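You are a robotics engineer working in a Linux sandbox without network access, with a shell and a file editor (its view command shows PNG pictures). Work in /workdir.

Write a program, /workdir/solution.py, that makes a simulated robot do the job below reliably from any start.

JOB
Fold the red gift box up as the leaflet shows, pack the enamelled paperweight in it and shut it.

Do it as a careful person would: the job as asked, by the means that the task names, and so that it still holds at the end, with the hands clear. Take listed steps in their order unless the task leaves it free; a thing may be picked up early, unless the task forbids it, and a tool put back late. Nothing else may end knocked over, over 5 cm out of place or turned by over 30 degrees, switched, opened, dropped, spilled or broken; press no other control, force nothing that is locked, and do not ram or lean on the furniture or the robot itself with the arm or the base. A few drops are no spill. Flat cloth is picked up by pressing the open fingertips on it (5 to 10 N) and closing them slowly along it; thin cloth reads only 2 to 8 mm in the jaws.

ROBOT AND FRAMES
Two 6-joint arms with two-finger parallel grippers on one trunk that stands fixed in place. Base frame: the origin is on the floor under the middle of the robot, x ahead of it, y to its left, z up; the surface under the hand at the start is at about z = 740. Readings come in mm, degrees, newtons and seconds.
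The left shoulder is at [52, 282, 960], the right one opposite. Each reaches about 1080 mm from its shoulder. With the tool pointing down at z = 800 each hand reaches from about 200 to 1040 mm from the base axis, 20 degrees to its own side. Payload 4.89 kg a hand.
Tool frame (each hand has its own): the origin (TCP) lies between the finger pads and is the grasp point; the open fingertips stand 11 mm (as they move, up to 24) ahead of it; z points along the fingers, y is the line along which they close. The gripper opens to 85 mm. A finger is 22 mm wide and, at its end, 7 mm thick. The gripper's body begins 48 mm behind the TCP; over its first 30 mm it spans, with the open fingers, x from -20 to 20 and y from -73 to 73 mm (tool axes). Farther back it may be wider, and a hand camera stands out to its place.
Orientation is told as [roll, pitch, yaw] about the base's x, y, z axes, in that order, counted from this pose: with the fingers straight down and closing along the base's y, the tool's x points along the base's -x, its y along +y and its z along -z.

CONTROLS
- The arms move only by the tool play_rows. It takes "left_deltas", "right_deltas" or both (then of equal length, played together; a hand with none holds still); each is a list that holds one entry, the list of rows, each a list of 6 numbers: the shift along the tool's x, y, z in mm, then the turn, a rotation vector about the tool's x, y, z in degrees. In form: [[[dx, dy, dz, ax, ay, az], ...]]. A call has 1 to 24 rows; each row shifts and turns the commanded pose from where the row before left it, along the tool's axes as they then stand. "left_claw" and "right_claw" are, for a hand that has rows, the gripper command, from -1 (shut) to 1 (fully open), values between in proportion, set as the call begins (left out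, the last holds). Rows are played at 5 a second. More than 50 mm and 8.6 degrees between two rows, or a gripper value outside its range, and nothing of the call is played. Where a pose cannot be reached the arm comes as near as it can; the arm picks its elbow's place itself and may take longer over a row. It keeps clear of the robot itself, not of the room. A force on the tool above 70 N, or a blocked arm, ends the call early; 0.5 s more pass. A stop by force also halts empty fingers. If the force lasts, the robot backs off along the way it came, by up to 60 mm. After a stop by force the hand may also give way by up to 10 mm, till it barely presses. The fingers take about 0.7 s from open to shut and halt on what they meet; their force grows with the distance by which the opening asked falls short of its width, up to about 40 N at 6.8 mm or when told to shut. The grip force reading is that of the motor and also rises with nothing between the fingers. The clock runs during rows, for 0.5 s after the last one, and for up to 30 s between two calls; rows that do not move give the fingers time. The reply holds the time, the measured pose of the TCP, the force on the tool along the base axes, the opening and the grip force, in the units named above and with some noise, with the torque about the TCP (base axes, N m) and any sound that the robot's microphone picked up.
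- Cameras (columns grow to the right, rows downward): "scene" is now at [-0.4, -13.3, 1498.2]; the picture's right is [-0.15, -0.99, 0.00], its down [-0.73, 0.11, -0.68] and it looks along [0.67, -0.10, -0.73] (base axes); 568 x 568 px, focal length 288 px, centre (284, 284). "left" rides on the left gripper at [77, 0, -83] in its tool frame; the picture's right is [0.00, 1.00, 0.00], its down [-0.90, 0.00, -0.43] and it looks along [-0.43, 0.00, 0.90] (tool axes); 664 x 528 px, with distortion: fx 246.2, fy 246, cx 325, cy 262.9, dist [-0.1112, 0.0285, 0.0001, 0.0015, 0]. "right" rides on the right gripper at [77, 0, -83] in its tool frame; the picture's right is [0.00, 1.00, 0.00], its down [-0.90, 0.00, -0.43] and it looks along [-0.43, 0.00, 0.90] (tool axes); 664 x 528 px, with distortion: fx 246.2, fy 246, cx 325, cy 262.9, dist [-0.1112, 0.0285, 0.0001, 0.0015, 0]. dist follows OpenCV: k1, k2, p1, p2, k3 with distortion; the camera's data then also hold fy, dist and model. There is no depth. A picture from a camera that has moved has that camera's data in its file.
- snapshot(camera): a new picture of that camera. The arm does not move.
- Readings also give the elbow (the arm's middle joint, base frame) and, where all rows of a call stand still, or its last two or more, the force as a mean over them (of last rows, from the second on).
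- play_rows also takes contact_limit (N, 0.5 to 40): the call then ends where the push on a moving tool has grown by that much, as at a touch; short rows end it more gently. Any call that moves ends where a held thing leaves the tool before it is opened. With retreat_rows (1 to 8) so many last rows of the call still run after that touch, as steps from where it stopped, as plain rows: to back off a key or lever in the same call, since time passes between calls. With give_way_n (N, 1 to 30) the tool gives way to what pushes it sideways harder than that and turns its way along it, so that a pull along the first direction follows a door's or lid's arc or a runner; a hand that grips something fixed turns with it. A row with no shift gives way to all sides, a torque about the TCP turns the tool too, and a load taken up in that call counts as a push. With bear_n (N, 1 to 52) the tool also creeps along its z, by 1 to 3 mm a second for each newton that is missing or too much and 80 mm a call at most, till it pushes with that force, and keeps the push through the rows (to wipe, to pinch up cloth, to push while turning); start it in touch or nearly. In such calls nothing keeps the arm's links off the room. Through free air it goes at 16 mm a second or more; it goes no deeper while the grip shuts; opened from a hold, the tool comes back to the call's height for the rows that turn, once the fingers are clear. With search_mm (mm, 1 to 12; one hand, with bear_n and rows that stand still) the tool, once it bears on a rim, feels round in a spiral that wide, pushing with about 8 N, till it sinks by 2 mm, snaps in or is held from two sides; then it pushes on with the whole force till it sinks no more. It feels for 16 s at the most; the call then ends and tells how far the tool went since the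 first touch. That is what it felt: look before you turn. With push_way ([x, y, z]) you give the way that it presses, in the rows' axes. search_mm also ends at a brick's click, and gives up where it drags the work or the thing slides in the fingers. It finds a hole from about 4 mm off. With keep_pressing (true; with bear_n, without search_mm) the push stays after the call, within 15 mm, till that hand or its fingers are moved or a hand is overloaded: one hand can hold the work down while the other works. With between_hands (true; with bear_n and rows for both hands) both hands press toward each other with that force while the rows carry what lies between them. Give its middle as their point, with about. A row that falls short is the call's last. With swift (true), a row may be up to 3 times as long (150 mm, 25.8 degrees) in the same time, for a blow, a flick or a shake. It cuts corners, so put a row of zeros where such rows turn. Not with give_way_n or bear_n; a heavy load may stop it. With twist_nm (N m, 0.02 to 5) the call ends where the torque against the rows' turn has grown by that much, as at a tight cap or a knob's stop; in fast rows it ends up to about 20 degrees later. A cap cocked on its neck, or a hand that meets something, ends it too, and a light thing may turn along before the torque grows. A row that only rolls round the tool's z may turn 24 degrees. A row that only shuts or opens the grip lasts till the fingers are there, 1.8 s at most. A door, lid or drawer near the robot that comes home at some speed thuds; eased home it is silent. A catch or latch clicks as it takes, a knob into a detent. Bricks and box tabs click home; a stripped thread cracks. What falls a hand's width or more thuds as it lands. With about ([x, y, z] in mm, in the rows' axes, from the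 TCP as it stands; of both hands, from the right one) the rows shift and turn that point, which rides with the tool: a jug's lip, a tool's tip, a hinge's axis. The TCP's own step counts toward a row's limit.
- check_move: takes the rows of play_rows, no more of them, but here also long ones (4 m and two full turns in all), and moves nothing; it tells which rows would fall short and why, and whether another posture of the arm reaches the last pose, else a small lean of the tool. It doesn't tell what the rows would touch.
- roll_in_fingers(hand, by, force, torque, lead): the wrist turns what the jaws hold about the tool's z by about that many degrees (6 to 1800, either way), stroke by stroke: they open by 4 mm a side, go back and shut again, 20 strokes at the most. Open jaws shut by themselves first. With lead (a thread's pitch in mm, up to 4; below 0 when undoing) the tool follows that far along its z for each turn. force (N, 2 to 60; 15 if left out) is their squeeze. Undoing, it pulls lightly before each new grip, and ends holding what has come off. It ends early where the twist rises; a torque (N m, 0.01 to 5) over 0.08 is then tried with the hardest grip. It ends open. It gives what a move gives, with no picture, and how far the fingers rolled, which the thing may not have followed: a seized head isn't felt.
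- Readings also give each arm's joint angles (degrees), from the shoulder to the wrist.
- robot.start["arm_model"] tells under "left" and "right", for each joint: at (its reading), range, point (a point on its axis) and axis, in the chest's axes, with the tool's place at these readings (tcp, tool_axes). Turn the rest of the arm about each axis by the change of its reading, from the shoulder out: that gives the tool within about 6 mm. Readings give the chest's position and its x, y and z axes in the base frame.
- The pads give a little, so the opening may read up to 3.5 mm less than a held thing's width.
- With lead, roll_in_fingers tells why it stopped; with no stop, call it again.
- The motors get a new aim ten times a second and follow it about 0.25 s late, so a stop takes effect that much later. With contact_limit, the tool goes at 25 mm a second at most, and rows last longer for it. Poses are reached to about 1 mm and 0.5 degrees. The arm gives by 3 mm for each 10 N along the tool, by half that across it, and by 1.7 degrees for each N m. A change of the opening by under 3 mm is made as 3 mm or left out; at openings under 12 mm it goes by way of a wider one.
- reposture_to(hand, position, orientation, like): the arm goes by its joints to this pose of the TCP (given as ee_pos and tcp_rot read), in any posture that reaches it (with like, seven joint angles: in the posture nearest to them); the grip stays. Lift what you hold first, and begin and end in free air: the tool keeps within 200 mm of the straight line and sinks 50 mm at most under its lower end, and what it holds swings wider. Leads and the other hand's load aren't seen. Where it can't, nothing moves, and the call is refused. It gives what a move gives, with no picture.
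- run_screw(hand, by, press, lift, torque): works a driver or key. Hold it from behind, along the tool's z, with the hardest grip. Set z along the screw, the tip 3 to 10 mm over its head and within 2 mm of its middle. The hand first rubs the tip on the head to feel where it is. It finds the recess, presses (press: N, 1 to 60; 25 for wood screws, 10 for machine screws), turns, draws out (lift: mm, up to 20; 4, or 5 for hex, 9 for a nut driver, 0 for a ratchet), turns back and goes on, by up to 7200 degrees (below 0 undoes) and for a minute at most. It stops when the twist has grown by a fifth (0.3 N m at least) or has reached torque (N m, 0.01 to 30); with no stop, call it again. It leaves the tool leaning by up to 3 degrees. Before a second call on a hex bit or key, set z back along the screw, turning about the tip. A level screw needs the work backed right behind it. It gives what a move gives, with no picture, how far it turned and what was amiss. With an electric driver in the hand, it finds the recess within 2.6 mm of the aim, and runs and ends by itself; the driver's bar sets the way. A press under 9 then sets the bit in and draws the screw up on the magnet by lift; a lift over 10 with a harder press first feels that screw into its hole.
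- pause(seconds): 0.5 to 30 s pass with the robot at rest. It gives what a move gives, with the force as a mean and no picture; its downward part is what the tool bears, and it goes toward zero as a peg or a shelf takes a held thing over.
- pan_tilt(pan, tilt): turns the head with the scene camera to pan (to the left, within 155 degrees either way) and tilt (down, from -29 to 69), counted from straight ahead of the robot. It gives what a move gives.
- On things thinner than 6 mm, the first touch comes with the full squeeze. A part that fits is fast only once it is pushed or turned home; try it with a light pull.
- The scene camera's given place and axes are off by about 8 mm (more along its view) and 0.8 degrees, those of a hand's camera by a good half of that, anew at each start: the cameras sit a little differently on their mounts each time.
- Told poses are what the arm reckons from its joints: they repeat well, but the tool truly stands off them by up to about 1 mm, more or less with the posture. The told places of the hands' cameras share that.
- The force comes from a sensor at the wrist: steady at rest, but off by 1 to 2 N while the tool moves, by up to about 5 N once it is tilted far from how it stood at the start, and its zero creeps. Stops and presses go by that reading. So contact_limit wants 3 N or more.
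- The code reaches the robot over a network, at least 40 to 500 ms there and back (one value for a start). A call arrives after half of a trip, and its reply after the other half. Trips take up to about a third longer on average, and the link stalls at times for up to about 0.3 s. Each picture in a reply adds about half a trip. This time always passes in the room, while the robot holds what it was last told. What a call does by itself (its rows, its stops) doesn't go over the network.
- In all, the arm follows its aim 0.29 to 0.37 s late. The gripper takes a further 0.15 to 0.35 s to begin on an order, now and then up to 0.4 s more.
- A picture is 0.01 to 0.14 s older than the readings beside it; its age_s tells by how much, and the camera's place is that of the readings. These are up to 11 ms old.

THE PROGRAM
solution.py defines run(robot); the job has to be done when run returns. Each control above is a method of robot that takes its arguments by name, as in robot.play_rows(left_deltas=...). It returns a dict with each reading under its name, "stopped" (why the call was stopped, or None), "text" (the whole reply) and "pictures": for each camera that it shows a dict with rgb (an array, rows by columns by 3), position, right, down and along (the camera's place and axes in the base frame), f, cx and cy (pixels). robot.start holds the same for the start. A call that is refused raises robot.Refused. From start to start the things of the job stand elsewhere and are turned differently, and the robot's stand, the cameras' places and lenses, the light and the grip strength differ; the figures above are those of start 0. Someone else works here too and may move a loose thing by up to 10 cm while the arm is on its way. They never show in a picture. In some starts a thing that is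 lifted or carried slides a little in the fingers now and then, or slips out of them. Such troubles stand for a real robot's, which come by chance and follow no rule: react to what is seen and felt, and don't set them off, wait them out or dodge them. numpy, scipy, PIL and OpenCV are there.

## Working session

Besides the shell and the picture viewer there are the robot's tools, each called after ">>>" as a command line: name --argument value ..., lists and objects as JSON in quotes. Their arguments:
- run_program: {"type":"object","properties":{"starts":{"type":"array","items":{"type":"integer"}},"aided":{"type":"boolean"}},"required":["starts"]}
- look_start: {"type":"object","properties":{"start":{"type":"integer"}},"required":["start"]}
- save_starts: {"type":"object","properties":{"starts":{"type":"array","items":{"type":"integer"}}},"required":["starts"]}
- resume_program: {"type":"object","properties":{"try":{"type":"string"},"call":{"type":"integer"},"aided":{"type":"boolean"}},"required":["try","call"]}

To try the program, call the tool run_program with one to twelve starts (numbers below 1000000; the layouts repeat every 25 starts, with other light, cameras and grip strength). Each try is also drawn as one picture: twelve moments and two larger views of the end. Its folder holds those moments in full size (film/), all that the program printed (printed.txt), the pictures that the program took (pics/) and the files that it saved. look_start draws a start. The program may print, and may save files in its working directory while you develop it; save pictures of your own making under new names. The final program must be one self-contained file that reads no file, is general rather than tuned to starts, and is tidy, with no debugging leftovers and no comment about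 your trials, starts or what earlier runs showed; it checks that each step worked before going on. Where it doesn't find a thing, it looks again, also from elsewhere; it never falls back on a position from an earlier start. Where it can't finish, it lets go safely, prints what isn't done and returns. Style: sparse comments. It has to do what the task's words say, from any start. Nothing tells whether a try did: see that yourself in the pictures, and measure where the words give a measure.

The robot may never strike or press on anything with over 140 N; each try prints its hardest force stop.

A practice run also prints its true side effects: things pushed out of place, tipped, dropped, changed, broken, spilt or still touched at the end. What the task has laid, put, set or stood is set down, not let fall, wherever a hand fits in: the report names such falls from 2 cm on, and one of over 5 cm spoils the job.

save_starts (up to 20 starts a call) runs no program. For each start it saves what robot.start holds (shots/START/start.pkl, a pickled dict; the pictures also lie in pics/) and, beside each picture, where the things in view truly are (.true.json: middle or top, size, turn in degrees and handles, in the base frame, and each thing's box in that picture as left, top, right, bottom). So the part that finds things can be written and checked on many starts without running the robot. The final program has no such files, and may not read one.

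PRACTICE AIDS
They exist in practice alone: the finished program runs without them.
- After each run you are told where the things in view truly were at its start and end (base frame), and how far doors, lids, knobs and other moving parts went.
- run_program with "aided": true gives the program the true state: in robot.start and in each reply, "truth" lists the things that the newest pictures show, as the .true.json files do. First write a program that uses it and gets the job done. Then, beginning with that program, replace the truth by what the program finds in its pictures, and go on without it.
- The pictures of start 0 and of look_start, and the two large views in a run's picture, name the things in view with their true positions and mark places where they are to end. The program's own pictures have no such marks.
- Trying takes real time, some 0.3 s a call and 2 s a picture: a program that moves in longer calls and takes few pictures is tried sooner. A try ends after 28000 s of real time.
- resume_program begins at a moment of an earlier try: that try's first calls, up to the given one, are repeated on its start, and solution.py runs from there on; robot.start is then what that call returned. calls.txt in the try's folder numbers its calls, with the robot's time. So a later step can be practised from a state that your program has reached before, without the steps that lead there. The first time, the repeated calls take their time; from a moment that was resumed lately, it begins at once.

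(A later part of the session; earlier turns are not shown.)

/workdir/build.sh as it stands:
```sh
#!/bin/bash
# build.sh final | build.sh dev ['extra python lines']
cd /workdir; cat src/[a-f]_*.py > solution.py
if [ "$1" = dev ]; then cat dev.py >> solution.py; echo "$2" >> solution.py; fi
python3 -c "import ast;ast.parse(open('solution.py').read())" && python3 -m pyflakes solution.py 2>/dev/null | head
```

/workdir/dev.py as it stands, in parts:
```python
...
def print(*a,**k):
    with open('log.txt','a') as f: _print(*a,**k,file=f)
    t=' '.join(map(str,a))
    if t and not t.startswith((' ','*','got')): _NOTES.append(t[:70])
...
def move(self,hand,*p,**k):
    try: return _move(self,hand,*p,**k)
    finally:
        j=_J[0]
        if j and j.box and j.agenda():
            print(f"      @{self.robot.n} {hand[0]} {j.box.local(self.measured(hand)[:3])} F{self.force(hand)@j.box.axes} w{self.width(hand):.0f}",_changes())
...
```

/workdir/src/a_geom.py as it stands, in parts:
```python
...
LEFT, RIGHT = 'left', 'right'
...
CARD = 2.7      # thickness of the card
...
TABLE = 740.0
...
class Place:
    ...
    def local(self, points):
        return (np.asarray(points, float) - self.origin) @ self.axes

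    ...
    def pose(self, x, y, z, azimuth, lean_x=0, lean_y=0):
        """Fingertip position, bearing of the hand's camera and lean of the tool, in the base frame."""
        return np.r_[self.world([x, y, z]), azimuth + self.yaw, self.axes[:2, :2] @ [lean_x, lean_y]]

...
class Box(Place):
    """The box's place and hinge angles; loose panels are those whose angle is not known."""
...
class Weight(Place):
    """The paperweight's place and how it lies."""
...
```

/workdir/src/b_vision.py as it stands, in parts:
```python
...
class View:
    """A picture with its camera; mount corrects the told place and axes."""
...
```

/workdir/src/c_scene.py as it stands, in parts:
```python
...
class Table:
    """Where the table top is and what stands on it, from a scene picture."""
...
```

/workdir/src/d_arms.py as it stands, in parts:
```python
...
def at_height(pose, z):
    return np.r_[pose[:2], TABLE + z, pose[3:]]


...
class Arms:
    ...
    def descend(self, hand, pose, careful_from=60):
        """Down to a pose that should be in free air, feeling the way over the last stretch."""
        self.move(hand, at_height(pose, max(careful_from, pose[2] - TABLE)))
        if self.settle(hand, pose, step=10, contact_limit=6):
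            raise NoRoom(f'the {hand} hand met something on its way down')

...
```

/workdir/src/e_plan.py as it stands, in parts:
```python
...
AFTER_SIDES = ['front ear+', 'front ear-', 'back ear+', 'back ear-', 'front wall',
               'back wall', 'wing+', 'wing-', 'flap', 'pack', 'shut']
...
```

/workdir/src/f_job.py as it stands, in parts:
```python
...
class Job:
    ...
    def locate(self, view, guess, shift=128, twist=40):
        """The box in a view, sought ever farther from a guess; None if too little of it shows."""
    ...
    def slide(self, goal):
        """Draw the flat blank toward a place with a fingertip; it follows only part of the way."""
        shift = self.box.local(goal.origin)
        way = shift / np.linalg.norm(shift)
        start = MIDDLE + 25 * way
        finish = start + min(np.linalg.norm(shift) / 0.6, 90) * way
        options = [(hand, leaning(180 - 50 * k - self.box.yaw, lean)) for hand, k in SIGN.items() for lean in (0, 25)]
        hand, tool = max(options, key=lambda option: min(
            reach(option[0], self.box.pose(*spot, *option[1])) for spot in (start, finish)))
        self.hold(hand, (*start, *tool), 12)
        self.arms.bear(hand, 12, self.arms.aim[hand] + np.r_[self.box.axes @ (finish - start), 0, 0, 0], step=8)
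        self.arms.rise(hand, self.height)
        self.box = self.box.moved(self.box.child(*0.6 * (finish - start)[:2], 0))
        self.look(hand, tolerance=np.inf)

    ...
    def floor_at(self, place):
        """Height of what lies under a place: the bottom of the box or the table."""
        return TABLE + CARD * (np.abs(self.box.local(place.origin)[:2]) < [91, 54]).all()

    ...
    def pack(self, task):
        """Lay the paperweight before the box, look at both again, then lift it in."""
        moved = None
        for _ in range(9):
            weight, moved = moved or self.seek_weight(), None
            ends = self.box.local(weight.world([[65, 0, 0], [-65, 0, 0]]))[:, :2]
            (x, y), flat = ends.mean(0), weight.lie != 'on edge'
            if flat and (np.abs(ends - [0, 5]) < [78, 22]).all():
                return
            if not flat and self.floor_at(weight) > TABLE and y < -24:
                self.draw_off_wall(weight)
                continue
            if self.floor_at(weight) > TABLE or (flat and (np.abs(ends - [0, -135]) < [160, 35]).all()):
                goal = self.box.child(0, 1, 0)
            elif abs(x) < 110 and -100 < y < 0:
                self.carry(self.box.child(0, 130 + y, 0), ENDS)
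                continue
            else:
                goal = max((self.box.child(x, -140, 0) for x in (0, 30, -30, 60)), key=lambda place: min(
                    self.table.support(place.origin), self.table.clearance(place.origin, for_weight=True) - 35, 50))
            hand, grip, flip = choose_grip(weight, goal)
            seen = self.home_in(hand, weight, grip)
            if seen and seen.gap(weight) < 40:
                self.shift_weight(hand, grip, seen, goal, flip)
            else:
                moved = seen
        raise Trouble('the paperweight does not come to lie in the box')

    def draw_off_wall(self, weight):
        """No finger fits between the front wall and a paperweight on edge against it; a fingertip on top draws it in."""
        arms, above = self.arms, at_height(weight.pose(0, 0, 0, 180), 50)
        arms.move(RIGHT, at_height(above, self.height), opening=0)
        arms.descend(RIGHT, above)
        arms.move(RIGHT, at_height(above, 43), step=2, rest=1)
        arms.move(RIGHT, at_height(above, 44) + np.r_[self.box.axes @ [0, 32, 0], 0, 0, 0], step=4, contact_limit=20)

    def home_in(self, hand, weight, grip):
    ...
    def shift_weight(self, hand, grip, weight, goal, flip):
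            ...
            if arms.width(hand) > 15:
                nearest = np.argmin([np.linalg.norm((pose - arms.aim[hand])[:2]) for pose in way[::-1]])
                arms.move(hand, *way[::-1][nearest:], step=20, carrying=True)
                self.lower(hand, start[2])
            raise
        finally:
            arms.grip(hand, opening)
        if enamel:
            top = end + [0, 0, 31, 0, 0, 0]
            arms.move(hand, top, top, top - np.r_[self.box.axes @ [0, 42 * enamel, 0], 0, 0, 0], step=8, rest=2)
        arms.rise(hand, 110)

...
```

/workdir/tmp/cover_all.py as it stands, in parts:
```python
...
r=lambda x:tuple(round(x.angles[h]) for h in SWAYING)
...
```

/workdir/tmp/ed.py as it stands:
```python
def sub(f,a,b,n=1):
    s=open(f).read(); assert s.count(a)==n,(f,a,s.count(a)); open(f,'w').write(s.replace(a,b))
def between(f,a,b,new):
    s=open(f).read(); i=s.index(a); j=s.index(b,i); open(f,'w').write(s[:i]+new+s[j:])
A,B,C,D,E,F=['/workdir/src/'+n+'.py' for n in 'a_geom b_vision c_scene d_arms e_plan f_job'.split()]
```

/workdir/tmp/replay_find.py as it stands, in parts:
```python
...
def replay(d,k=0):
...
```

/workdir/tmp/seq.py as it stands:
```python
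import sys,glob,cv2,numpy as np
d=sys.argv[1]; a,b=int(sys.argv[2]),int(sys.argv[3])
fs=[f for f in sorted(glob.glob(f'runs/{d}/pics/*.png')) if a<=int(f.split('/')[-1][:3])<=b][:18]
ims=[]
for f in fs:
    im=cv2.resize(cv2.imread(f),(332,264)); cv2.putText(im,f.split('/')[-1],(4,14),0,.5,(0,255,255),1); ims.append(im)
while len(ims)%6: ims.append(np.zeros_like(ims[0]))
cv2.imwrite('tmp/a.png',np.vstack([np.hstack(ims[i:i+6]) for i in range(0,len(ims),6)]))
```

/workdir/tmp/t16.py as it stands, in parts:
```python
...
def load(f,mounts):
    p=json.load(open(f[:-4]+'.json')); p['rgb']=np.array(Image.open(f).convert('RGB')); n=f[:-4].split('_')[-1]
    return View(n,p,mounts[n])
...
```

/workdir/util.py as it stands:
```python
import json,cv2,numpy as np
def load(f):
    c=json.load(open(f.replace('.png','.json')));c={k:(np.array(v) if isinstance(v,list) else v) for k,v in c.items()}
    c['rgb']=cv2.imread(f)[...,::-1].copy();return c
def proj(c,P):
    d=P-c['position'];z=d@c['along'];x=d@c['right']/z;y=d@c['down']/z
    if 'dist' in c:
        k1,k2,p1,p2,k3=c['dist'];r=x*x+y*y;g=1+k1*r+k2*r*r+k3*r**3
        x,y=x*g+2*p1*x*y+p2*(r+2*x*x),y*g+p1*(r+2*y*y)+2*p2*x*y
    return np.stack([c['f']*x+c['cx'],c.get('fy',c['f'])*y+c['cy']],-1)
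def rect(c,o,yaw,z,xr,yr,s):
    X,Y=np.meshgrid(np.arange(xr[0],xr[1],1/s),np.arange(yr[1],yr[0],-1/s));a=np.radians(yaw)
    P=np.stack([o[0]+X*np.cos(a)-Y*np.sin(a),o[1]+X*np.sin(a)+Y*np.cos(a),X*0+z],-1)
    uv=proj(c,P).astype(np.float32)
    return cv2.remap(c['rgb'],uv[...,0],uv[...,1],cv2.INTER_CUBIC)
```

```bash
cd /workdir && python3 tmp/seq.py 108_start185 518 606; cp tmp/a.png tmp/b.png; sed -n 316,400p src/f_job.py; ls runs/108_start217/pics | grep png | head -30 | tr '\n' ' '; sed -n 40,110p runs/108_start217/calls.txt | tr '\n' ';'
```

```text
        def fault(view):
            for name in least:
                angle = read_angle(view, self.box, name)
                if angle < least[name]:
                    return f'the {name} stands at only {angle:.0f} degrees'
                self.box.angles[name] = angle
                self.box.loose.discard(name)
            return None

        self.box.loose.update(least)
        complaint = fault(self.look(hand))
        if complaint and spot is not None:
            complaint = fault(self.hover(hand, spot))
        if complaint:
            raise Trouble(complaint)

    def fold_side(self, name):
        """Bend a side far over, so that it springs back upright."""
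        station, view = self.take_station(name)
        hand, (x, y, outward) = station.worker, PANELS[name][1]
        hinge, length, radius = self.box.child(x, y, outward), 43.3, 34

        def at(u, z):
            return hinge.pose(u + 11, 0, z, station.spots[0][3] - outward)

        def against(angle):
            c, s = cs(angle)
            if angle <= 90:
                return at((length - 1) * c + s, max(1.4 + (length - 1) * (s - 1) + radius, 2))
            return at(radius * c + 1.35 * s, 1.4 + radius * s - 1.35 * c)

        angle = read_angle(view, self.box, name) if name in self.box.loose else 0
        ears = [ear + name[-1] for ear in ('front ear', 'back ear')]
        self.box.loose.update(ears + [name])
        if angle < 35:
            self.lift_edge(hand, at, length, 15, 50)
        if angle < 80:
            over = 154 if angle < 70 else 154 + 0.7 * (87 - angle)
            self.arms.move(hand, at(length + 7, 40), at(length + 7, 4))
            self.arms.move(hand, *map(against, np.arange(over, 13, -7.5)[::-1]), rest=2)
            self.arms.pause(10)
            self.arms.move(hand, *map(against, np.arange(over, 64, -15)))
        self.box.angles.update({name: 87, **dict.fromkeys(ears, -19)})
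        self.arms.rise(hand, self.height)
        self.check_angles(hand, {name: 78}, station.spots[0])

    def fold_ear(self, name):
        station = self.take_station(name)[0]
        hand, s, k, side = station.worker, ENDS[name[-1]], SIGN[station.worker], 'side' + name[-1]

        def at(x, y, z=7):
            return self.box.pose(s * x, k * y, z, 180)

        self.arms.descend(hand, at(142, 66))
        self.box.loose.add(name)
        # Halfway the finger slides upward, which lifts the ear's corner over the slots in the base.
        sweep = [(132, 75), (122, 82), (112, 95), (100, 105), (85, 104), (70, 97), (58, 87), (52, 77),
                 (55, 68, 14), (58, 60, 21), (58, 53, 21), (57, 44, 14), (60, 35), (67.5, 28.7)]
        if self.arms.move(hand, *(at(*p) for p in sweep), rest=2, contact_limit=12):
            self.arms.move(hand, self.arms.aim[hand] + np.r_[self.box.axes @ [0, 10 * k, 5], 0, 0, 0], step=4)
            raise Trouble('it caught on something')
        self.arms.pause(4)
        self.arms.move(hand, at(54, 33), at(42, 41), at(38, 41), step=15)
        self.box.angles[name] = 90
        self.arms.rise(hand, self.height)
        self.check_angles(hand, {side: 65, name: 72}, station.spots[0])
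        if hand == LEFT:
            outside = self.box.pose(s * 120, 0, 25, 180)
            self.arms.move(hand, at_height(outside, self.height))
            self.arms.descend(hand, outside)
            self.arms.move(hand, self.box.pose(s * 102.5, 0, 25, 180), step=10, rest=8)
            self.arms.move(hand, outside, step=10)
            self.arms.rise(hand, self.height)
            self.check_angles(hand, {side: 75}, station.spots[0])

    def roll_front(self, task):
        """Raise the front wall, roll it over the ears and press its tabs home."""
        arms, hand = self.arms, self.take_station(task)[0].worker

        def face(y, z):
            return self.box.pose(0, y - 11, z, -90)

        def inner_tip(y, z):
            c, s = cs(25)
            return self.box.pose(0, y - 21 * c, z - 21 * s - 1, 180, 0, -25)
000_left.png 000_right.png 000_scene.png 005_scene.png 006_scene.png 009_left.png 013_left.png 015_left.png 019_left.png 025_right.png 028_right.png 031_right.png 034_right.png 040_left.png 054_scene.png 057_left.png 063_right.png 073_left.png 096_left.png 105_left.png 114_left.png 120_right.png 129_left.png 156_left.png 165_left.png 174_right.png 183_right.png 186_right.png 196_right.png 204_right.png 40 62.8 s play_rows;41 63.0 s check_move;42 65.0 s play_rows;43 65.1 s check_move;44 68.1 s play_rows;45 68.3 s snapshot;46 68.8 s check_move;47 71.4 s play_rows;48 71.5 s snapshot;49 73.0 s check_move;50 76.2 s play_rows;51 76.3 s check_move;52 79.5 s play_rows;53 79.7 s snapshot;54 81.2 s play_rows;55 84.0 s play_rows;56 85.2 s play_rows;57 86.6 s play_rows;58 88.2 s play_rows;59 88.3 s check_move;60 90.9 s play_rows;61 91.0 s snapshot;62 93.4 s play_rows;63 96.6 s play_rows;64 99.2 s play_rows;65 100.8 s play_rows;66 102.0 s play_rows;67 103.2 s play_rows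;68 104.4 s play_rows;69 105.6 s play_rows;70 106.8 s play_rows;71 110.4 s play_rows;72 111.6 s play_rows;73 112.8 s play_rows;74 117.8 s play_rows;75 128.4 s pause;76 130.5 s play_rows;77 132.2 s play_rows;78 132.4 s snapshot;79 135.3 s check_move;80 137.3 s play_rows;81 138.6 s play_rows;82 138.8 s check_move;83 142.2 s play_rows;84 146.4 s play_rows;85 146.6 s snapshot;86 148.1 s play_rows;87 151.0 s play_rows;88 153.4 s play_rows;89 157.9 s play_rows;90 160.1 s play_rows;91 160.3 s check_move;92 162.1 s play_rows;93 162.3 s snapshot;94 162.8 s check_move;95 167.6 s play_rows;96 167.7 s check_move;97 170.5 s play_rows;98 170.7 s snapshot;99 172.2 s play_rows;100 175.0 s play_rows;101 176.2 s play_rows;102 177.6 s play_rows;103 179.2 s play_rows;104 179.3 s check_move;105 183.0 s play_rows;106 183.2 s snapshot;107 184.7 s play_rows;108 187.9 s play_rows;109 190.5 s play_rows;110 192.1 s play_rows;
```

View /workdir/tmp/b.png

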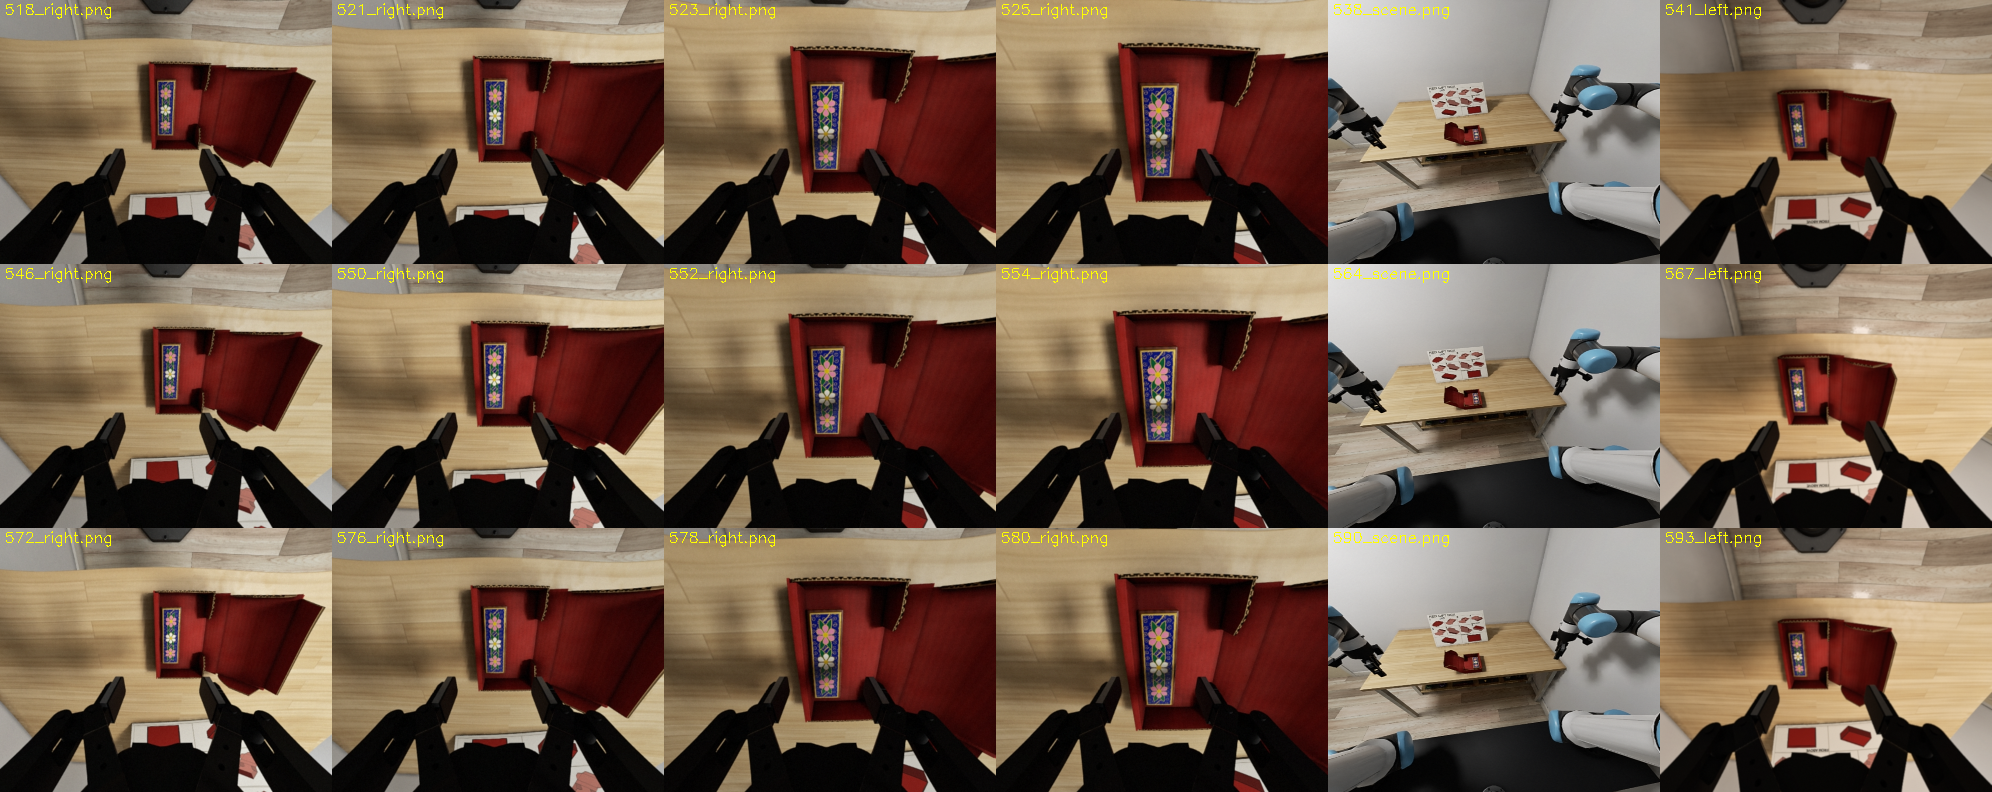

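```bash
cd /workdir && cat tmp/replay_find.py; grep -ln "state180" tmp/*.py; python3 - <<'E'
import pickle
s=pickle.load(open('tmp/state180.pkl','rb'))
for k,v in s.items(): print(k, v if k!='table' else list(v))
E
sed -n 106,135p runs/108_start217/calls.txt | tr '\n' ';'; python3 tmp/seq.py 108_start217 54 165
```

```text
import sys,glob,os; sys.path.insert(0,'.')
from util import load
exec(''.join(open(f).read() for f in sorted(glob.glob('src/[a-f]_*.py'))))
np.set_printoptions(precision=1,suppress=True,linewidth=200)
def replay(d,k=0):
    fs=sorted(glob.glob(d+'/pics/*.png'))[3:]
    fs=fs[10*k:10*k+10]
    mounts={n:np.zeros(6) for n in MOUNT_ERROR}
    V=[View(f.split('_')[-1][:-4],load(f),mounts[f.split('_')[-1][:-4]]) for f in fs]
    box=find_blank(V[0]); scene=V[1]; rough=fit_box([scene],box)
    for v in V[2:]: box=search_box(v,box,64,5)
    scene.mount[:3]=scene.axes@(box.world(MIDDLE)-rough.world(MIDDLE))
    box=fit_box(V[2:]+[scene],box,calibrate=True,spans=(16,10,6,3,2))
    return V,box,mounts,fs
if __name__=='__main__':
    for k in range(3):
        V,box,mounts,fs=replay('runs/091_start112',k)
        print(box.origin.round(1),round(box.yaw,2),[f"{h}/{s:.2f}" for h,s in (agreement(v,box) for v in V[1:])],mounts)
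tmp/mkstate.py
mounts {'scene': array([ -1.21081162,   0.57538494, -17.23727143,   0.16274142,
        -0.18088015,   0.64625767]), 'left': array([ 2.44043808,  0.9759005 ,  7.47066197, -0.54555713,  0.25728142,
        0.08644491]), 'right': array([-4.21588102, -4.16140502, -2.01098967,  0.12291483, -0.72706993,
       -0.14088113])}
pin None
done ['find', 'side-', 'side+', 'front ear+', 'front ear-', 'back ear+', 'back ear-', 'front wall', 'back wall', 'wing+', 'wing-', 'flap', 'pack']
tried []
height 180
margin 2
dropped False
angles {'front wall': 90, 'wall top': 88, 'inner wall': 92, 'side+': 90, 'side-': 90, 'front ear+': 90, 'front ear-': 90, 'back ear+': 90, 'back ear-': 90, 'wing+': 90, 'wing-': 90, 'flap': 57, 'back wall': np.float64(42.39223182226305), 'lid': np.float64(0.09149879688903938)}
loose set()
box (np.float64(699.9335520870583), np.float64(19.370593669395035), np.float64(-1.1468563268396963))
table ['inward', 'edge', 'room', 'room_for_weight']
aim None
106 183.2 s snapshot;107 184.7 s play_rows;108 187.9 s play_rows;109 190.5 s play_rows;110 192.1 s play_rows;111 193.3 s play_rows;112 194.4 s play_rows;113 195.6 s play_rows;114 196.8 s play_rows;115 198.0 s play_rows;116 199.2 s play_rows;117 200.4 s play_rows;118 201.6 s play_rows;119 202.8 s play_rows;120 204.0 s play_rows;121 205.2 s play_rows;122 208.8 s play_rows;123 210.0 s play_rows;124 211.2 s play_rows;125 216.2 s play_rows;126 226.8 s pause;127 229.7 s play_rows;128 231.5 s play_rows;129 231.7 s snapshot;130 232.3 s check_move;131 234.2 s play_rows;132 235.5 s play_rows;133 235.6 s check_move;134 238.8 s play_rows;135 239.0 s check_move;
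```

View /workdir/tmp/a.png

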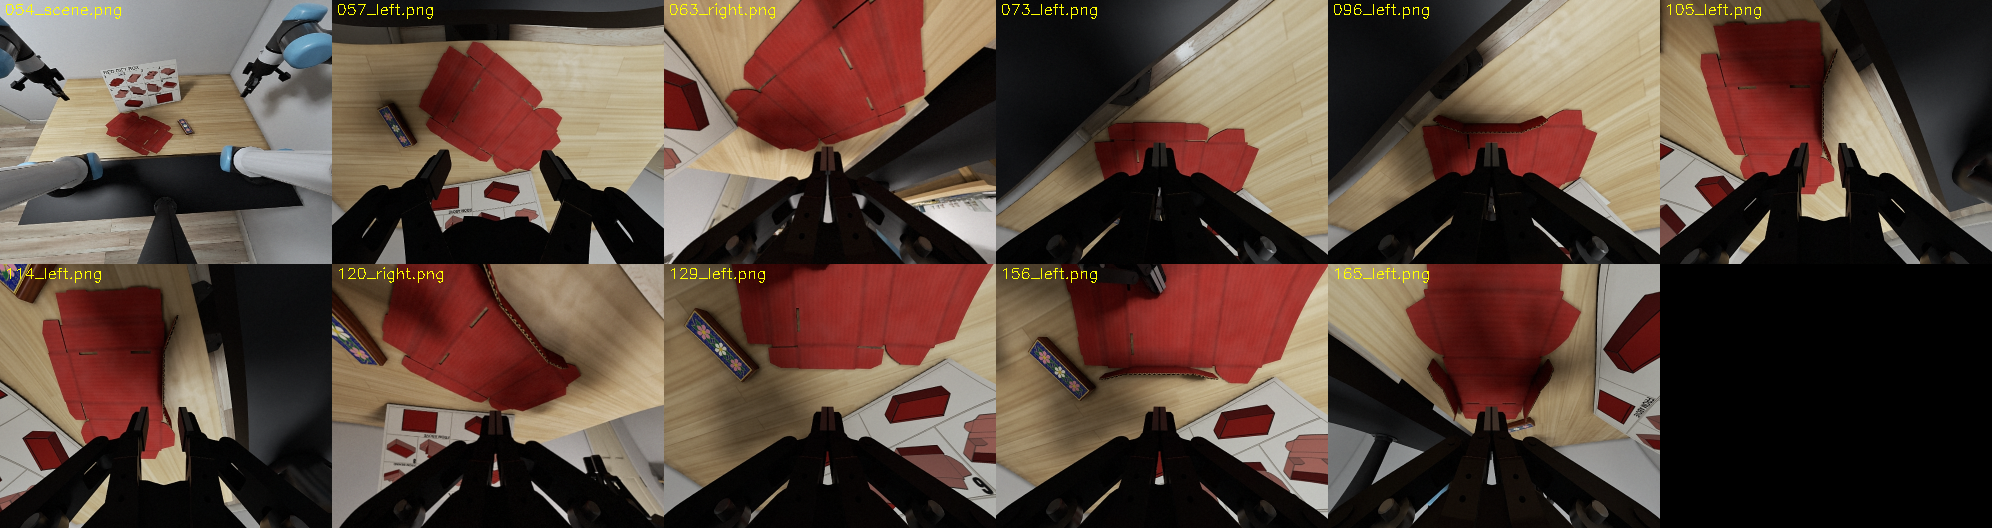

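```bash
cd /workdir && cat tmp/mkstate.py; sed -n 26,48p runs/108_start217/calls.txt | tr '\n' ';'; ls runs/108_start217/film; cat runs/108_start217/pics/040_left.json | head -40; python3 - <<'E'
import cv2,numpy as np,glob
d='runs/108_start217/'
ims=[cv2.resize(cv2.imread(d+'pics/'+n),(664,528)) for n in ('006_scene.png','040_left.png','054_scene.png')]
cv2.imwrite('tmp/a.png',np.hstack(ims))
E
```

```text
import sys,pickle; sys.path.insert(0,'tmp')
from cover_all import *
d='runs/104_start180'
V,box0,m,fs=replay(d)
J=Job.__new__(Job)
pic=load(d+'/pics/458_right.png'); v=View('right',pic,m['right'])
b=box_from(pic,(0,-40),{**ang,'back wall':41}); b=J.locate(v,b); print(b.origin,b.yaw,r(b),m)
st=dict(mounts=m,pin=None,done=['find','side-','side+']+AFTER_SIDES[:-1],tried=[],height=180,margin=2,dropped=False,angles=b.angles,loose=set(),box=(*b.origin[:2],b.yaw),table=Table(V[1],box0).__dict__,aim=None)
pickle.dump(st,open('tmp/state180.pkl','wb'))
for p,c in(('461_right','right'),('471_left','left')):
    b=J.locate(View(c,load(f'{d}/pics/{p}.png'),m[c]),b) or b; print(p,b.origin,round(b.yaw,1),r(b))
26 38.8 s snapshot;27 39.1 s check_move;28 43.0 s play_rows;29 43.1 s snapshot;30 43.5 s check_move;31 47.3 s play_rows;32 49.5 s check_move;33 51.9 s play_rows;34 52.0 s snapshot;35 53.5 s play_rows;36 56.3 s play_rows;37 57.5 s play_rows;38 58.9 s play_rows;39 60.5 s play_rows;40 62.8 s play_rows;41 63.0 s check_move;42 65.0 s play_rows;43 65.1 s check_move;44 68.1 s play_rows;45 68.3 s snapshot;46 68.8 s check_move;47 71.4 s play_rows;48 71.5 s snapshot;00_0s.png
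01_30s.png
02_68s.png
03_106s.png
04_158s.png
05_227s.png
06_285s.png
07_402s.png
08_555s.png
09_690s.png
10_768s.png
11_883s.png
{"position": [338.6, 192.1, 977.0], "right": [0.7672, 0.6414, 0.004], "down": [0.5783, -0.6943, 0.4285], "along": [0.2776, -0.3264, -0.9036], "f": 246.2, "cx": 325.0, "cy": 262.9, "fy": 246.0, "dist": [-0.1112, 0.0285, 0.0001, 0.0015, 0], "model": "radial", "age_s": 0.017}
```

View /workdir/tmp/a.png

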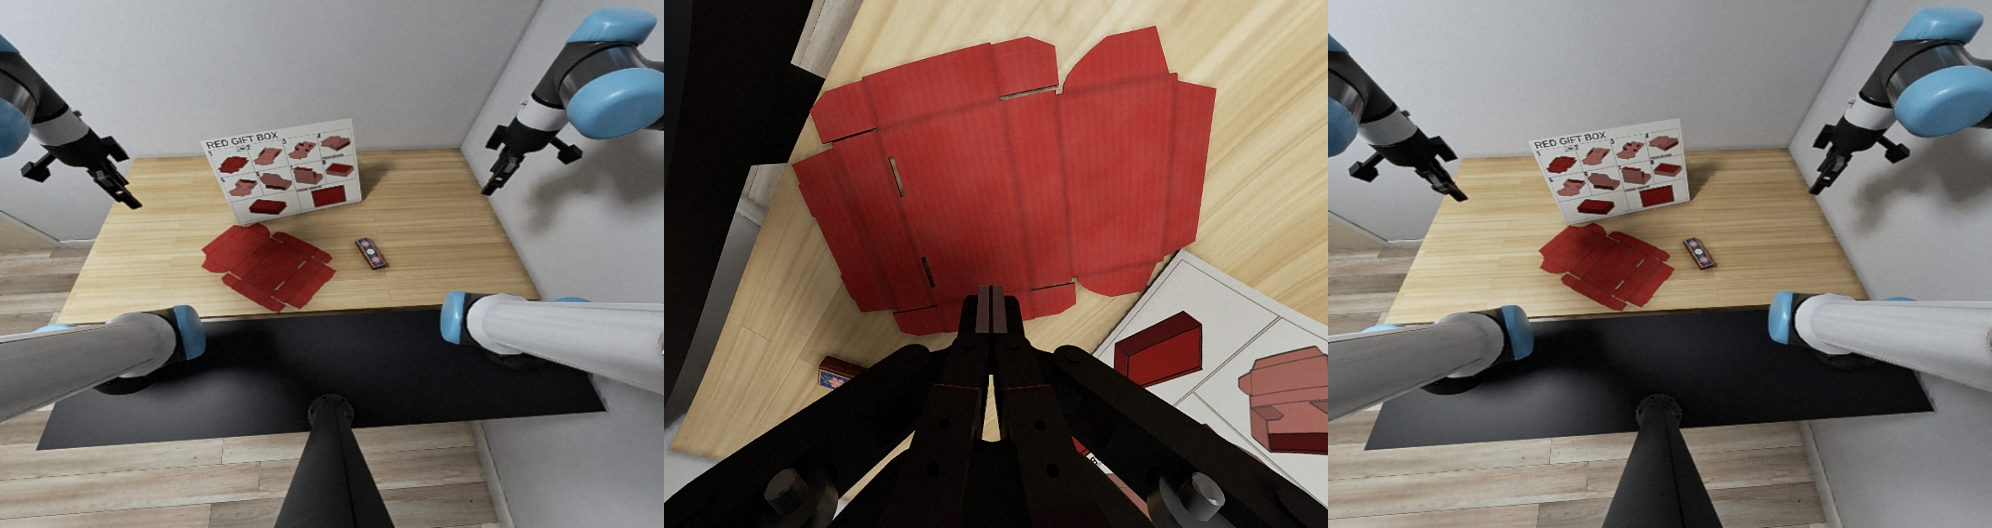

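```bash
cd /workdir && cat tmp/cover_all.py | head -30; cat > tmp/mkstate185.py <<'E'
import sys,pickle; sys.path.insert(0,'tmp')
from cover_all import *
d='runs/108_start185'
V,box0,m,fs=replay(d)
J=Job.__new__(Job)
pic=load(d+'/pics/458_right.png'); v=View('right',pic,m['right'])
b=Box(724,26,-21,{**ang,'back wall':41,'lid':0},set()); b=J.locate(v,b); print(b.origin,b.yaw,r(b),m)
sc=View('scene',load(d+'/pics/400_scene.png'),m['scene'])
st=dict(mounts=m,pin=None,pinned=None,done=['find','side-','side+']+AFTER_SIDES[:-2],tried=[],height=180,margin=2,dropped=True,angles=b.angles,loose=set(),box=(*b.origin[:2],b.yaw),table=Table(V[1],box0).__dict__,aim=None)
pickle.dump(st,open('tmp/state185.pkl','wb'))
E
python3 tmp/mkstate185.py; sed -n 470,500p runs/108_start185/calls.txt | tr '\n' ';'; ./build.sh dev "STOP_AFTER='side-'"
```

```text
import sys,pickle,json; sys.path.insert(0,'tmp')
from c3 import *
from multiprocessing import Pool
def old(view, box):
    ov=lambda t: view.evidence[card_mask(view,t,PANELS)].sum()
    trials=[box.bent(dict(zip(SWAYING,p))) for p in grid_of(np.arange(0,91,10),np.arange(0,91,10))]
    return best_fit(view,[fit_box([view],t) for t in sorted(trials,key=ov)[-3:]])
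def mounts_of(d):
    f='tmp/mounts_'+os.path.basename(d)+'.pkl'
    if not os.path.exists(f): pickle.dump(replay(d)[2],open(f,'wb'))
    return pickle.load(open(f,'rb'))
def upright(d,cam):
    out=[]
    for j in sorted(glob.glob(f'{d}/pics/*_{cam}.json')):
        c=json.load(open(j))
        if abs(c['position'][2]-1027)<4 and abs(c['along'][2]+0.9)<0.02 and abs(c['right'][2])<0.03 and c['right'][1]>0.8 and int(os.path.basename(j)[:3])>200: out.append(j[:-5]+'.png')
    return out
r=lambda x:tuple(round(x.angles[h]) for h in SWAYING)
def one(d):
    m=mounts_of(d); L=upright(d,'left'); res=[]
    flat={**ang,'wing+':0,'wing-':0,'flap':0}
    for tag,p,a,loose in (('back',L[0],flat,set()),('flap',L[1] if len(L)>1 else None,ang,{'flap'})):
        if not p: continue
        pic=load(p); v=View('left',pic,m['left']); b=box_from(pic,(-30,235),a); b.loose=loose
        o,n=old(v,b),match_cover(v,b)
        res.append((tag,os.path.basename(p)[:3],r(o),r(n),round(read_angle(v,n,'flap'))))
    return os.path.basename(d),res
if __name__=='__main__':
    ds=sorted(glob.glob('runs/09[678]_start*')+glob.glob('runs/103_*'))
    with Pool(2) as P:
[687.9  27.4 740. ] 1.2573381687986682 (47, -6) {'scene': array([ -0.6,  13.7, -21.7,  -0.3,   0.5,   0.6]), 'left': array([ 2.1, -2.9, -1.3, -0.5, -0.2,  0.1]), 'right': array([ 1. ,  3.2, -1.6, -0.3, -0.2,  0.2])}
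470 828.9 s snapshot;471 830.6 s play_rows;472 832.0 s play_rows;473 832.2 s snapshot;474 834.1 s play_rows;475 834.2 s snapshot;476 836.0 s play_rows;477 836.1 s snapshot;478 837.8 s play_rows;479 838.8 s play_rows;480 841.4 s play_rows;481 847.8 s play_rows;482 849.8 s play_rows;483 850.0 s check_move;484 852.1 s play_rows;485 852.3 s check_move;486 855.9 s play_rows;487 856.0 s check_move;488 857.8 s play_rows;489 858.0 s snapshot;490 858.4 s check_move;491 861.2 s play_rows;492 861.3 s snapshot;493 862.4 s check_move;494 865.4 s play_rows;495 865.5 s check_move;496 868.7 s play_rows;497 868.9 s snapshot;498 871.5 s play_rows;499 872.5 s play_rows;500 873.9 s play_rows;
```

>>> run_program --starts '[217]' --aided true

```text
start 217: the program ran to its end; ended at 126 s after 72 calls; force stops 0; side effects: gift is still touched; picture: runs/109_start217/film.png
truly, at the start (base frame, mm): red gift box middle [361.0, 124.0, 741.0], turned -38.0 degrees; enamelled paperweight middle [399.0, -149.0, 751.0], turned 18.0 degrees; red gift box inside top [362.0, 125.0, 743.0], turned -38.0 degrees; red gift box lid flap middle [497.0, 296.0, 741.0], turned to 0.0 degrees (shut 90.0, open 0.0); red gift box lid middle [455.0, 243.0, 741.0], turned to -0.0 degrees (shut 90.0, open 0.0); red gift box left lid wing middle [376.0, 308.0, 741.0], turned to 0.0 degrees (shut 90.0, open 0.0); red gift box right lid wing middle [536.0, 181.0, 741.0], turned to 0.0 degrees (shut 90.0, open 0.0); red gift box back wall middle [409.0, 185.0, 741.0], turned to -0.0 degrees (shut 90.0, open 0.0); box leaflet middle [703.0, 72.0, 873.0], turned -75.0 degrees; red gift box left back ear middle [320.0, 255.0, 741.0], turned to 0.0 degrees (shut 90.0, open 0.0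); red gift box right back ear middle [497.0, 115.0, 741.0], turned to 0.0 degrees (shut 90.0, open 0.0); red gift box left side middle [272.0, 194.0, 741.0], turned to 0.0 degrees (shut 90.0, open 0.0); red gift box right side middle [449.0, 54.0, 741.0], turned to 0.0 degrees (shut 90.0, open 0.0); red gift box right front ear middle [399.0, -9.0, 741.0], turned to -0.0 degrees (shut 90.0, open 0.0); red gift box front wall middle [312.0, 63.0, 741.0], turned to -0.0 degrees (shut 90.0, open 0.0)
truly, at the end (base frame, mm): red gift box middle [364.0, 87.0, 741.0], turned -37.0 degrees; enamelled paperweight middle [399.0, -149.0, 751.0], turned 18.0 degrees; red gift box inside top [365.0, 89.0, 743.0], turned -37.0 degrees; red gift box right side middle [455.0, 20.0, 742.0], turned to 0.2 degrees (shut 90.0, open 0.0); red gift box front wall middle [317.0, 24.0, 742.0], turned to 0.0 degrees (shut 90.0, open 0.0); red gift box back wall middle [410.0, 150.0, 741.0], turned to 0.2 degrees (shut 90.0, open 0.0); red gift box wall top middle [302.0, 4.0, 742.0], turned to -0.0 degrees (shut 90.0, open 0.0); red gift box right front ear middle [407.0, -45.0, 742.0], turned to 0.0 degrees (shut 90.0, open 0.0); red gift box right back ear middle [501.0, 82.0, 742.0], turned to 0.2 degrees (shut 90.0, open 0.0); red gift box left side middle [290.0, 142.0, 763.0], turned to 89.3 degrees (shut 90.0, open 0.0); red gift box inner wall middle [288.0, -15.0, 742.0], turned to -0.0 degrees (shut 90.0, open 0.0); red gift box left back ear middle [328.0, 208.0, 763.0], turned to -22.1 degrees (shut 90.0, open 0.0); red gift box left front ear middle [235.0, 85.0, 763.0], turned to -22.1 degrees (shut 90.0, open 0.0); red gift box lid middle [454.0, 209.0, 742.0], turned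 to -0.1 degrees (shut 90.0, open 0.0); red gift box right lid wing middle [537.0, 150.0, 742.0], turned to 0.0 degrees (shut 90.0, open 0.0); red gift box left lid wing middle [373.0, 272.0, 742.0], turned to 0.0 degrees (shut 90.0, open 0.0)
truly, parts that move: red gift box lid flap turns from 90 (shut) to 0 (open) degrees: 0 at the start, 0 to 0 on the way, -0 at the end; red gift box lid turns from 90 (shut) to 0 (open) degrees: -0 at the start, -0.1 to -0 on the way, -0.1 at the end; red gift box left lid wing turns from 90 (shut) to 0 (open) degrees: 0 at the start, 0 to 0 on the way, 0 at the end; red gift box right lid wing turns from 90 (shut) to 0 (open) degrees: 0 at the start, 0 to 0 on the way, 0 at the end; red gift box back wall turns from 90 (shut) to 0 (open) degrees: -0 at the start, -0 to 0.2 on the way, 0.2 at the end; red gift box left back ear turns from 90 (shut) to 0 (open) degrees: 0 at the start, -43.8 to 0.2 on the way, -22.1 at the end; red gift box right back ear turns from 90 (shut) to 0 (open) degrees: 0 at the start, 0 to 0.2 on the way, 0.2 at the end; red gift box left side turns from 90 (shut) to 0 (open) degrees: 0 at the start, 0 to 150.2 on the way, 89.3 at the end

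s-=89 fe-=-22 be-=-22
```

```bash
cd /workdir && sed -n 14,40p runs/109_start217/log.txt; sed -n 26,48p runs/109_start217/calls.txt | tr '\n' ';'; echo; grep -h -B7 "slide" runs/*/log.txt | grep -A0 "slide" | head -5; grep -l "slide" runs/*/log.txt | wc -l; grep -h "side.*force on the tool" runs/*/printed.txt | sort | uniq -c
```

```text
   slide [361. 124.]-38 -> [360.  90.]-38       @33 l [ 14.6  23.6 130.7] F[-0.2  0.3  0.1] w0 
      @35 l [14.5 24.  59.9] F[-0.1 -0.2 -0.1] w0 
      @36 l [15.  24.5 15.7] F[-0.2 -0.  -0.2] w0 
      @37 l [14.1 23.5  8.9] F[-0.4  0.2 -0.2] w0 
      @38 l [14.2 23.7  2.8] F[-3.9 -0.2 14. ] w0 
      @39 l [14.3 23.6  2.9] F[-2.9 -0.2 11.7] w0 
      @40 l [ 46.7 -21.5   2.5] F[-4.   3.9 11.3] w0 
      @42 l [ 46.2 -21.9 127. ] F[-0.2  0.3 -0.7] w0 
got [363.  87.]-36
      @45 l [-138.9  301.6  150.1] F[-0.3  0.  -0.3] w0 
      @47 r [ 24.   -1.3 129.5] F[-1.9 -1.5  0. ] w0 
      @49 r [25.2  0.7 60.7] F[-1.9 -1.3  0.3] w0 
      @50 r [25.2  0.5 16.1] F[-1.7 -1.4  0. ] w0 
      @51 r [24.9  0.3  9. ] F[-1.2 -0.9  0.4] w0 
      @52 r [24.9  0.2  7.3] F[-5.1 -9.1 36.6] w0 
      @53 r [24.9  0.3  7.3] F[-5.5 -6.5 40.6] w0 
      @55 l [-151.9   -0.1  131. ] F[-0.2 -0.2 -0.2] w0 
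      @57 l [-151.6    0.1   60. ] F[-0.1  0.5  0.1] w0 
      @58 l [-151.7   -0.2    4.6] F[-0.2  0.3 -0.1] w0 
      @59 l [-151.2    1.    -0.1] F[-1.4  0.9  5.7] w0 
      @60 l [-147.7    0.6    1.2] F[-0.4  0.2 -0.4] w0 
      @61 l [-145.6    0.5    0.3] F[-0.3  0.6 -0.4] w0 
      @62 l [-145.2    0.5    0.4] F[-4.2  1.3  0.6] w0 
      @63 l [-145.3    0.4    0.6] F[-9.9  2.5  1.6] w0 
      @64 l [-145.2    0.4    0.7] F[-16.3   2.1   3.7] w0 
      @65 l [-132.7    0.4   30.9] F[-14.7   3.    8.7] w0 s-=45
      @66 l [-152.     0.    41.2] F[-0.1  0.3 -0.7] w0 s-=18
26 39.4 s snapshot;27 39.8 s check_move;28 43.6 s play_rows;29 43.8 s snapshot;30 44.1 s check_move;31 48.0 s play_rows;32 50.3 s check_move;33 52.7 s play_rows;34 52.9 s snapshot;35 54.5 s play_rows;36 57.3 s play_rows;37 58.5 s play_rows;38 59.9 s play_rows;39 61.5 s play_rows;40 64.5 s play_rows;41 64.6 s check_move;42 66.6 s play_rows;43 66.8 s snapshot;44 67.4 s check_move;45 70.4 s play_rows;46 70.6 s check_move;47 73.8 s play_rows;48 73.9 s snapshot;
   slide [832. 140.]7 -> [808. 120.]7 got [800. 114.]7
--
   slide [860.  51.]129 -> [824.  30.]129       @23 l [  3.7  70.2 128.3] F[-0.9  0.5  1.1] w0 
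--
   slide [831. 139.]-16 -> [792. 110.]-16       @23 l [-16.   22.3 130.6] F[-0.2  1.2  0.9] w0 
13
      1 side-: stopped in row 5 (left hand): the force on the tool passed its  | side-: stopped in row 5 (left hand): the force on the tool passed its  | wing-: left hand out of reach, approached as far as the arm can: row 1 | wing-: left hand out of reach, approached as far as the arm can: row 2 | wing-: left hand out of reach, approached as far as the arm can: row 1 | wing-: left hand out of reach, approached as far as the arm can: row 1 | wing-: left hand out of reach, approached as far as the arm can: row 1 | Not done: wing-, flap, pack, shut | The hands could not be parked: left hand out of reach, approached as f
      1 side-: stopped in row 9 (left hand): the force on the tool passed its limit at 70 N (the readings are from after the stop); the commanded pose is now the measured one
```

```bash
cd /workdir && python3 - <<'E'
import sys; sys.path.insert(0,'tmp')
from ed import *
sub(F,"""            if not flat and self.floor_at(weight) > TABLE and y < -24:
                self.draw_off_wall(weight)
""","""            if self.floor_at(weight) > TABLE and y < (-7 if flat else -17):
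                self.draw_off_wall(weight, 5 - y)
""")
sub(F,'''    def draw_off_wall(self, weight):
        """No finger fits between the front wall and a paperweight on edge against it; a fingertip on top draws it in."""
        arms, above = self.arms, at_height(weight.pose(0, 0, 0, 180), 50)
        arms.move(RIGHT, at_height(above, self.height), opening=0)
        arms.descend(RIGHT, above)
        arms.move(RIGHT, at_height(above, 43), step=2, rest=1)
        arms.move(RIGHT, at_height(above, 44) + np.r_[self.box.axes @ [0, 32, 0], 0, 0, 0], step=4, contact_limit=20)
''','''    def draw_off_wall(self, weight, distance):
        """No finger fits between the front wall and a paperweight close to it; a fingertip on top draws it in."""
        arms, top = self.arms, CARD + Weight.FACES[weight.lie][1]
        x, y, _ = self.box.local(weight.origin) + [0, 6 * (weight.lie != 'on edge'), 0]
        arms.move(RIGHT, self.box.pose(x, y, self.height, 180), opening=0)
        arms.descend(RIGHT, self.box.pose(x, y, top + 5, 180))
        arms.move(RIGHT, self.box.pose(x, y, top - 1.7, 180), step=2, rest=1)
        arms.move(RIGHT, self.box.pose(x, y + distance, top - 1, 180), step=4, contact_limit=20)
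''')
sub(F,'''            top = end + [0, 0, 31, 0, 0, 0]
            arms.move(hand, top, top, top - np.r_[self.box.axes @ [0, 42 * enamel, 0], 0, 0, 0], step=8, rest=2)
''','''            # The finger rises as it pushes, or the paperweight would slide instead of tipping.
            stroke = [(0, 26), (0, 26), (-6, 26), (-24, 36), (-40, 36)]
            arms.move(hand, *(end + np.r_[self.box.axes @ [0, y * enamel, z], 0, 0, 0] for y, z in stroke), step=6, rest=2)
''')
sub(F,"np.r_[self.box.axes @ (finish - start), 0, 0, 0], step=8)","np.r_[self.box.axes @ (finish - start), 0, 0, 0], step=8,\n                       contact_limit=25)")
E
./build.sh dev "RESUME='/workdir/tmp/state185.pkl'; STOP_AFTER='pack'"
```

```text
(no output)
```

>>> resume_program --try "108_start185" --call 403 --aided true

```text
start 185: the program ran to its end; ended at 768 s after 24 calls; force stops 0; side effects: none; picture: runs/110_start185/film.png
truly, at the start (base frame, mm): red gift box middle [796.0, 23.0, 741.0], turned -21.0 degrees; enamelled paperweight middle [780.0, -273.0, 751.0], turned 131.0 degrees; red gift box inside top [797.0, 25.0, 743.0], turned -21.0 degrees; red gift box left front ear middle [662.0, -11.0, 741.0], turned to -0.0 degrees (shut 90.0, open 0.0); red gift box left back ear middle [719.0, 137.0, 741.0], turned to 0.0 degrees (shut 90.0, open 0.0); red gift box inner wall middle [750.0, -96.0, 741.0], turned to -0.0 degrees (shut 90.0, open 0.0); red gift box left side middle [691.0, 64.0, 741.0], turned to 0.0 degrees (shut 90.0, open 0.0); red gift box left lid wing middle [757.0, 204.0, 741.0], turned to 0.0 degrees (shut 90.0, open 0.0); red gift box wall top middle [759.0, -73.0, 741.0], turned to -0.0 degrees (shut 90.0, open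 0.0); red gift box front wall middle [768.0, -50.0, 741.0], turned to -0.0 degrees (shut 90.0, open 0.0)
truly, at the end (base frame, mm): red gift box middle [685.0, 29.0, 741.0], turned 1.0 degrees; enamelled paperweight middle [686.0, 17.0, 754.0], turned -178.0 degrees; red gift box inside top [685.0, 30.0, 743.0], turned 1.0 degrees; red gift box wall top middle [686.0, -25.0, 785.0], turned to 83.5 degrees (shut 90.0, open 0.0); red gift box inner wall middle [686.0, -21.0, 764.0], turned to 95.5 degrees (shut 90.0, open 0.0); red gift box front wall middle [686.0, -28.0, 763.0], turned to 89.3 degrees (shut 90.0, open 0.0); red gift box right front ear middle [751.0, -24.0, 763.0], turned to 89.5 degrees (shut 90.0, open 0.0); red gift box left front ear middle [622.0, -26.0, 763.0], turned to 89.5 degrees (shut 90.0, open 0.0); red gift box right side middle [777.0, 30.0, 763.0], turned to 88.7 degrees (shut 90.0, open 0.0); red gift box left side middle [593.0, 27.0, 763.0], turned to 90.2 degrees (shut 90.0, open 0.0); red gift box right back ear middle [751.0, 82.0, 763.0], turned to 91.4 degrees (shut 90.0, open 0.0); red gift box left back ear middle [617.0, 81.0, 763.0], turned to 89.9 degrees (shut 90.0, open 0.0); red gift box lid middle [682.0, 154.0, 806.0], turned to 0.6 degrees (shut 90.0, open 0.0); red gift box right lid wing middle [771.0, 147.0, 819.0], turned to 85.4 degrees (shut 90.0, open 0.0); red gift box lid flap middle [682.0, 188.0, 858.0], turned to 56.8 degrees (shut 90.0, open 0.0); red gift box back wall middle [683.0, 101.0, 756.0], turned to 42.8 degrees (shut 90.0, open 0.0)
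truly, parts that move: red gift box left front ear turns from 90 (shut) to 0 (open) degrees: -0 at the start, -45.9 to 152.5 on the way, 89.5 at the end; red gift box left back ear turns from 90 (shut) to 0 (open) degrees: 0 at the start, -45.9 to 156.2 on the way, 89.9 at the end; red gift box inner wall turns from 90 (shut) to 0 (open) degrees: -0 at the start, -0.7 to 108.7 on the way, 95.5 at the end; red gift box left side turns from 90 (shut) to 0 (open) degrees: 0 at the start, 0 to 150.8 on the way, 90.2 at the end; red gift box left lid wing turns from 90 (shut) to 0 (open) degrees: 0 at the start, -0.3 to 161.1 on the way, 94.1 at the end; red gift box wall top turns from 90 (shut) to 0 (open) degrees: -0 at the start, -0.5 to 98.3 on the way, 83.5 at the end; red gift box front wall turns from 90 (shut) to 0 (open) degrees: -0 at the start, -0 to 90.7 on the way, 89.3 at the end; red gift box lid turns from 90 (shut) to 0 (open) degrees: -0 at the start, -3.7 to 9.2 on the way, 0.6 at the end

fw=89 wt=84 iw=96 bw=43 fl=57 s+=89 fe+=90 be+=91 w+=85 s-=90 fe-=90 be-=90 w-=94
```

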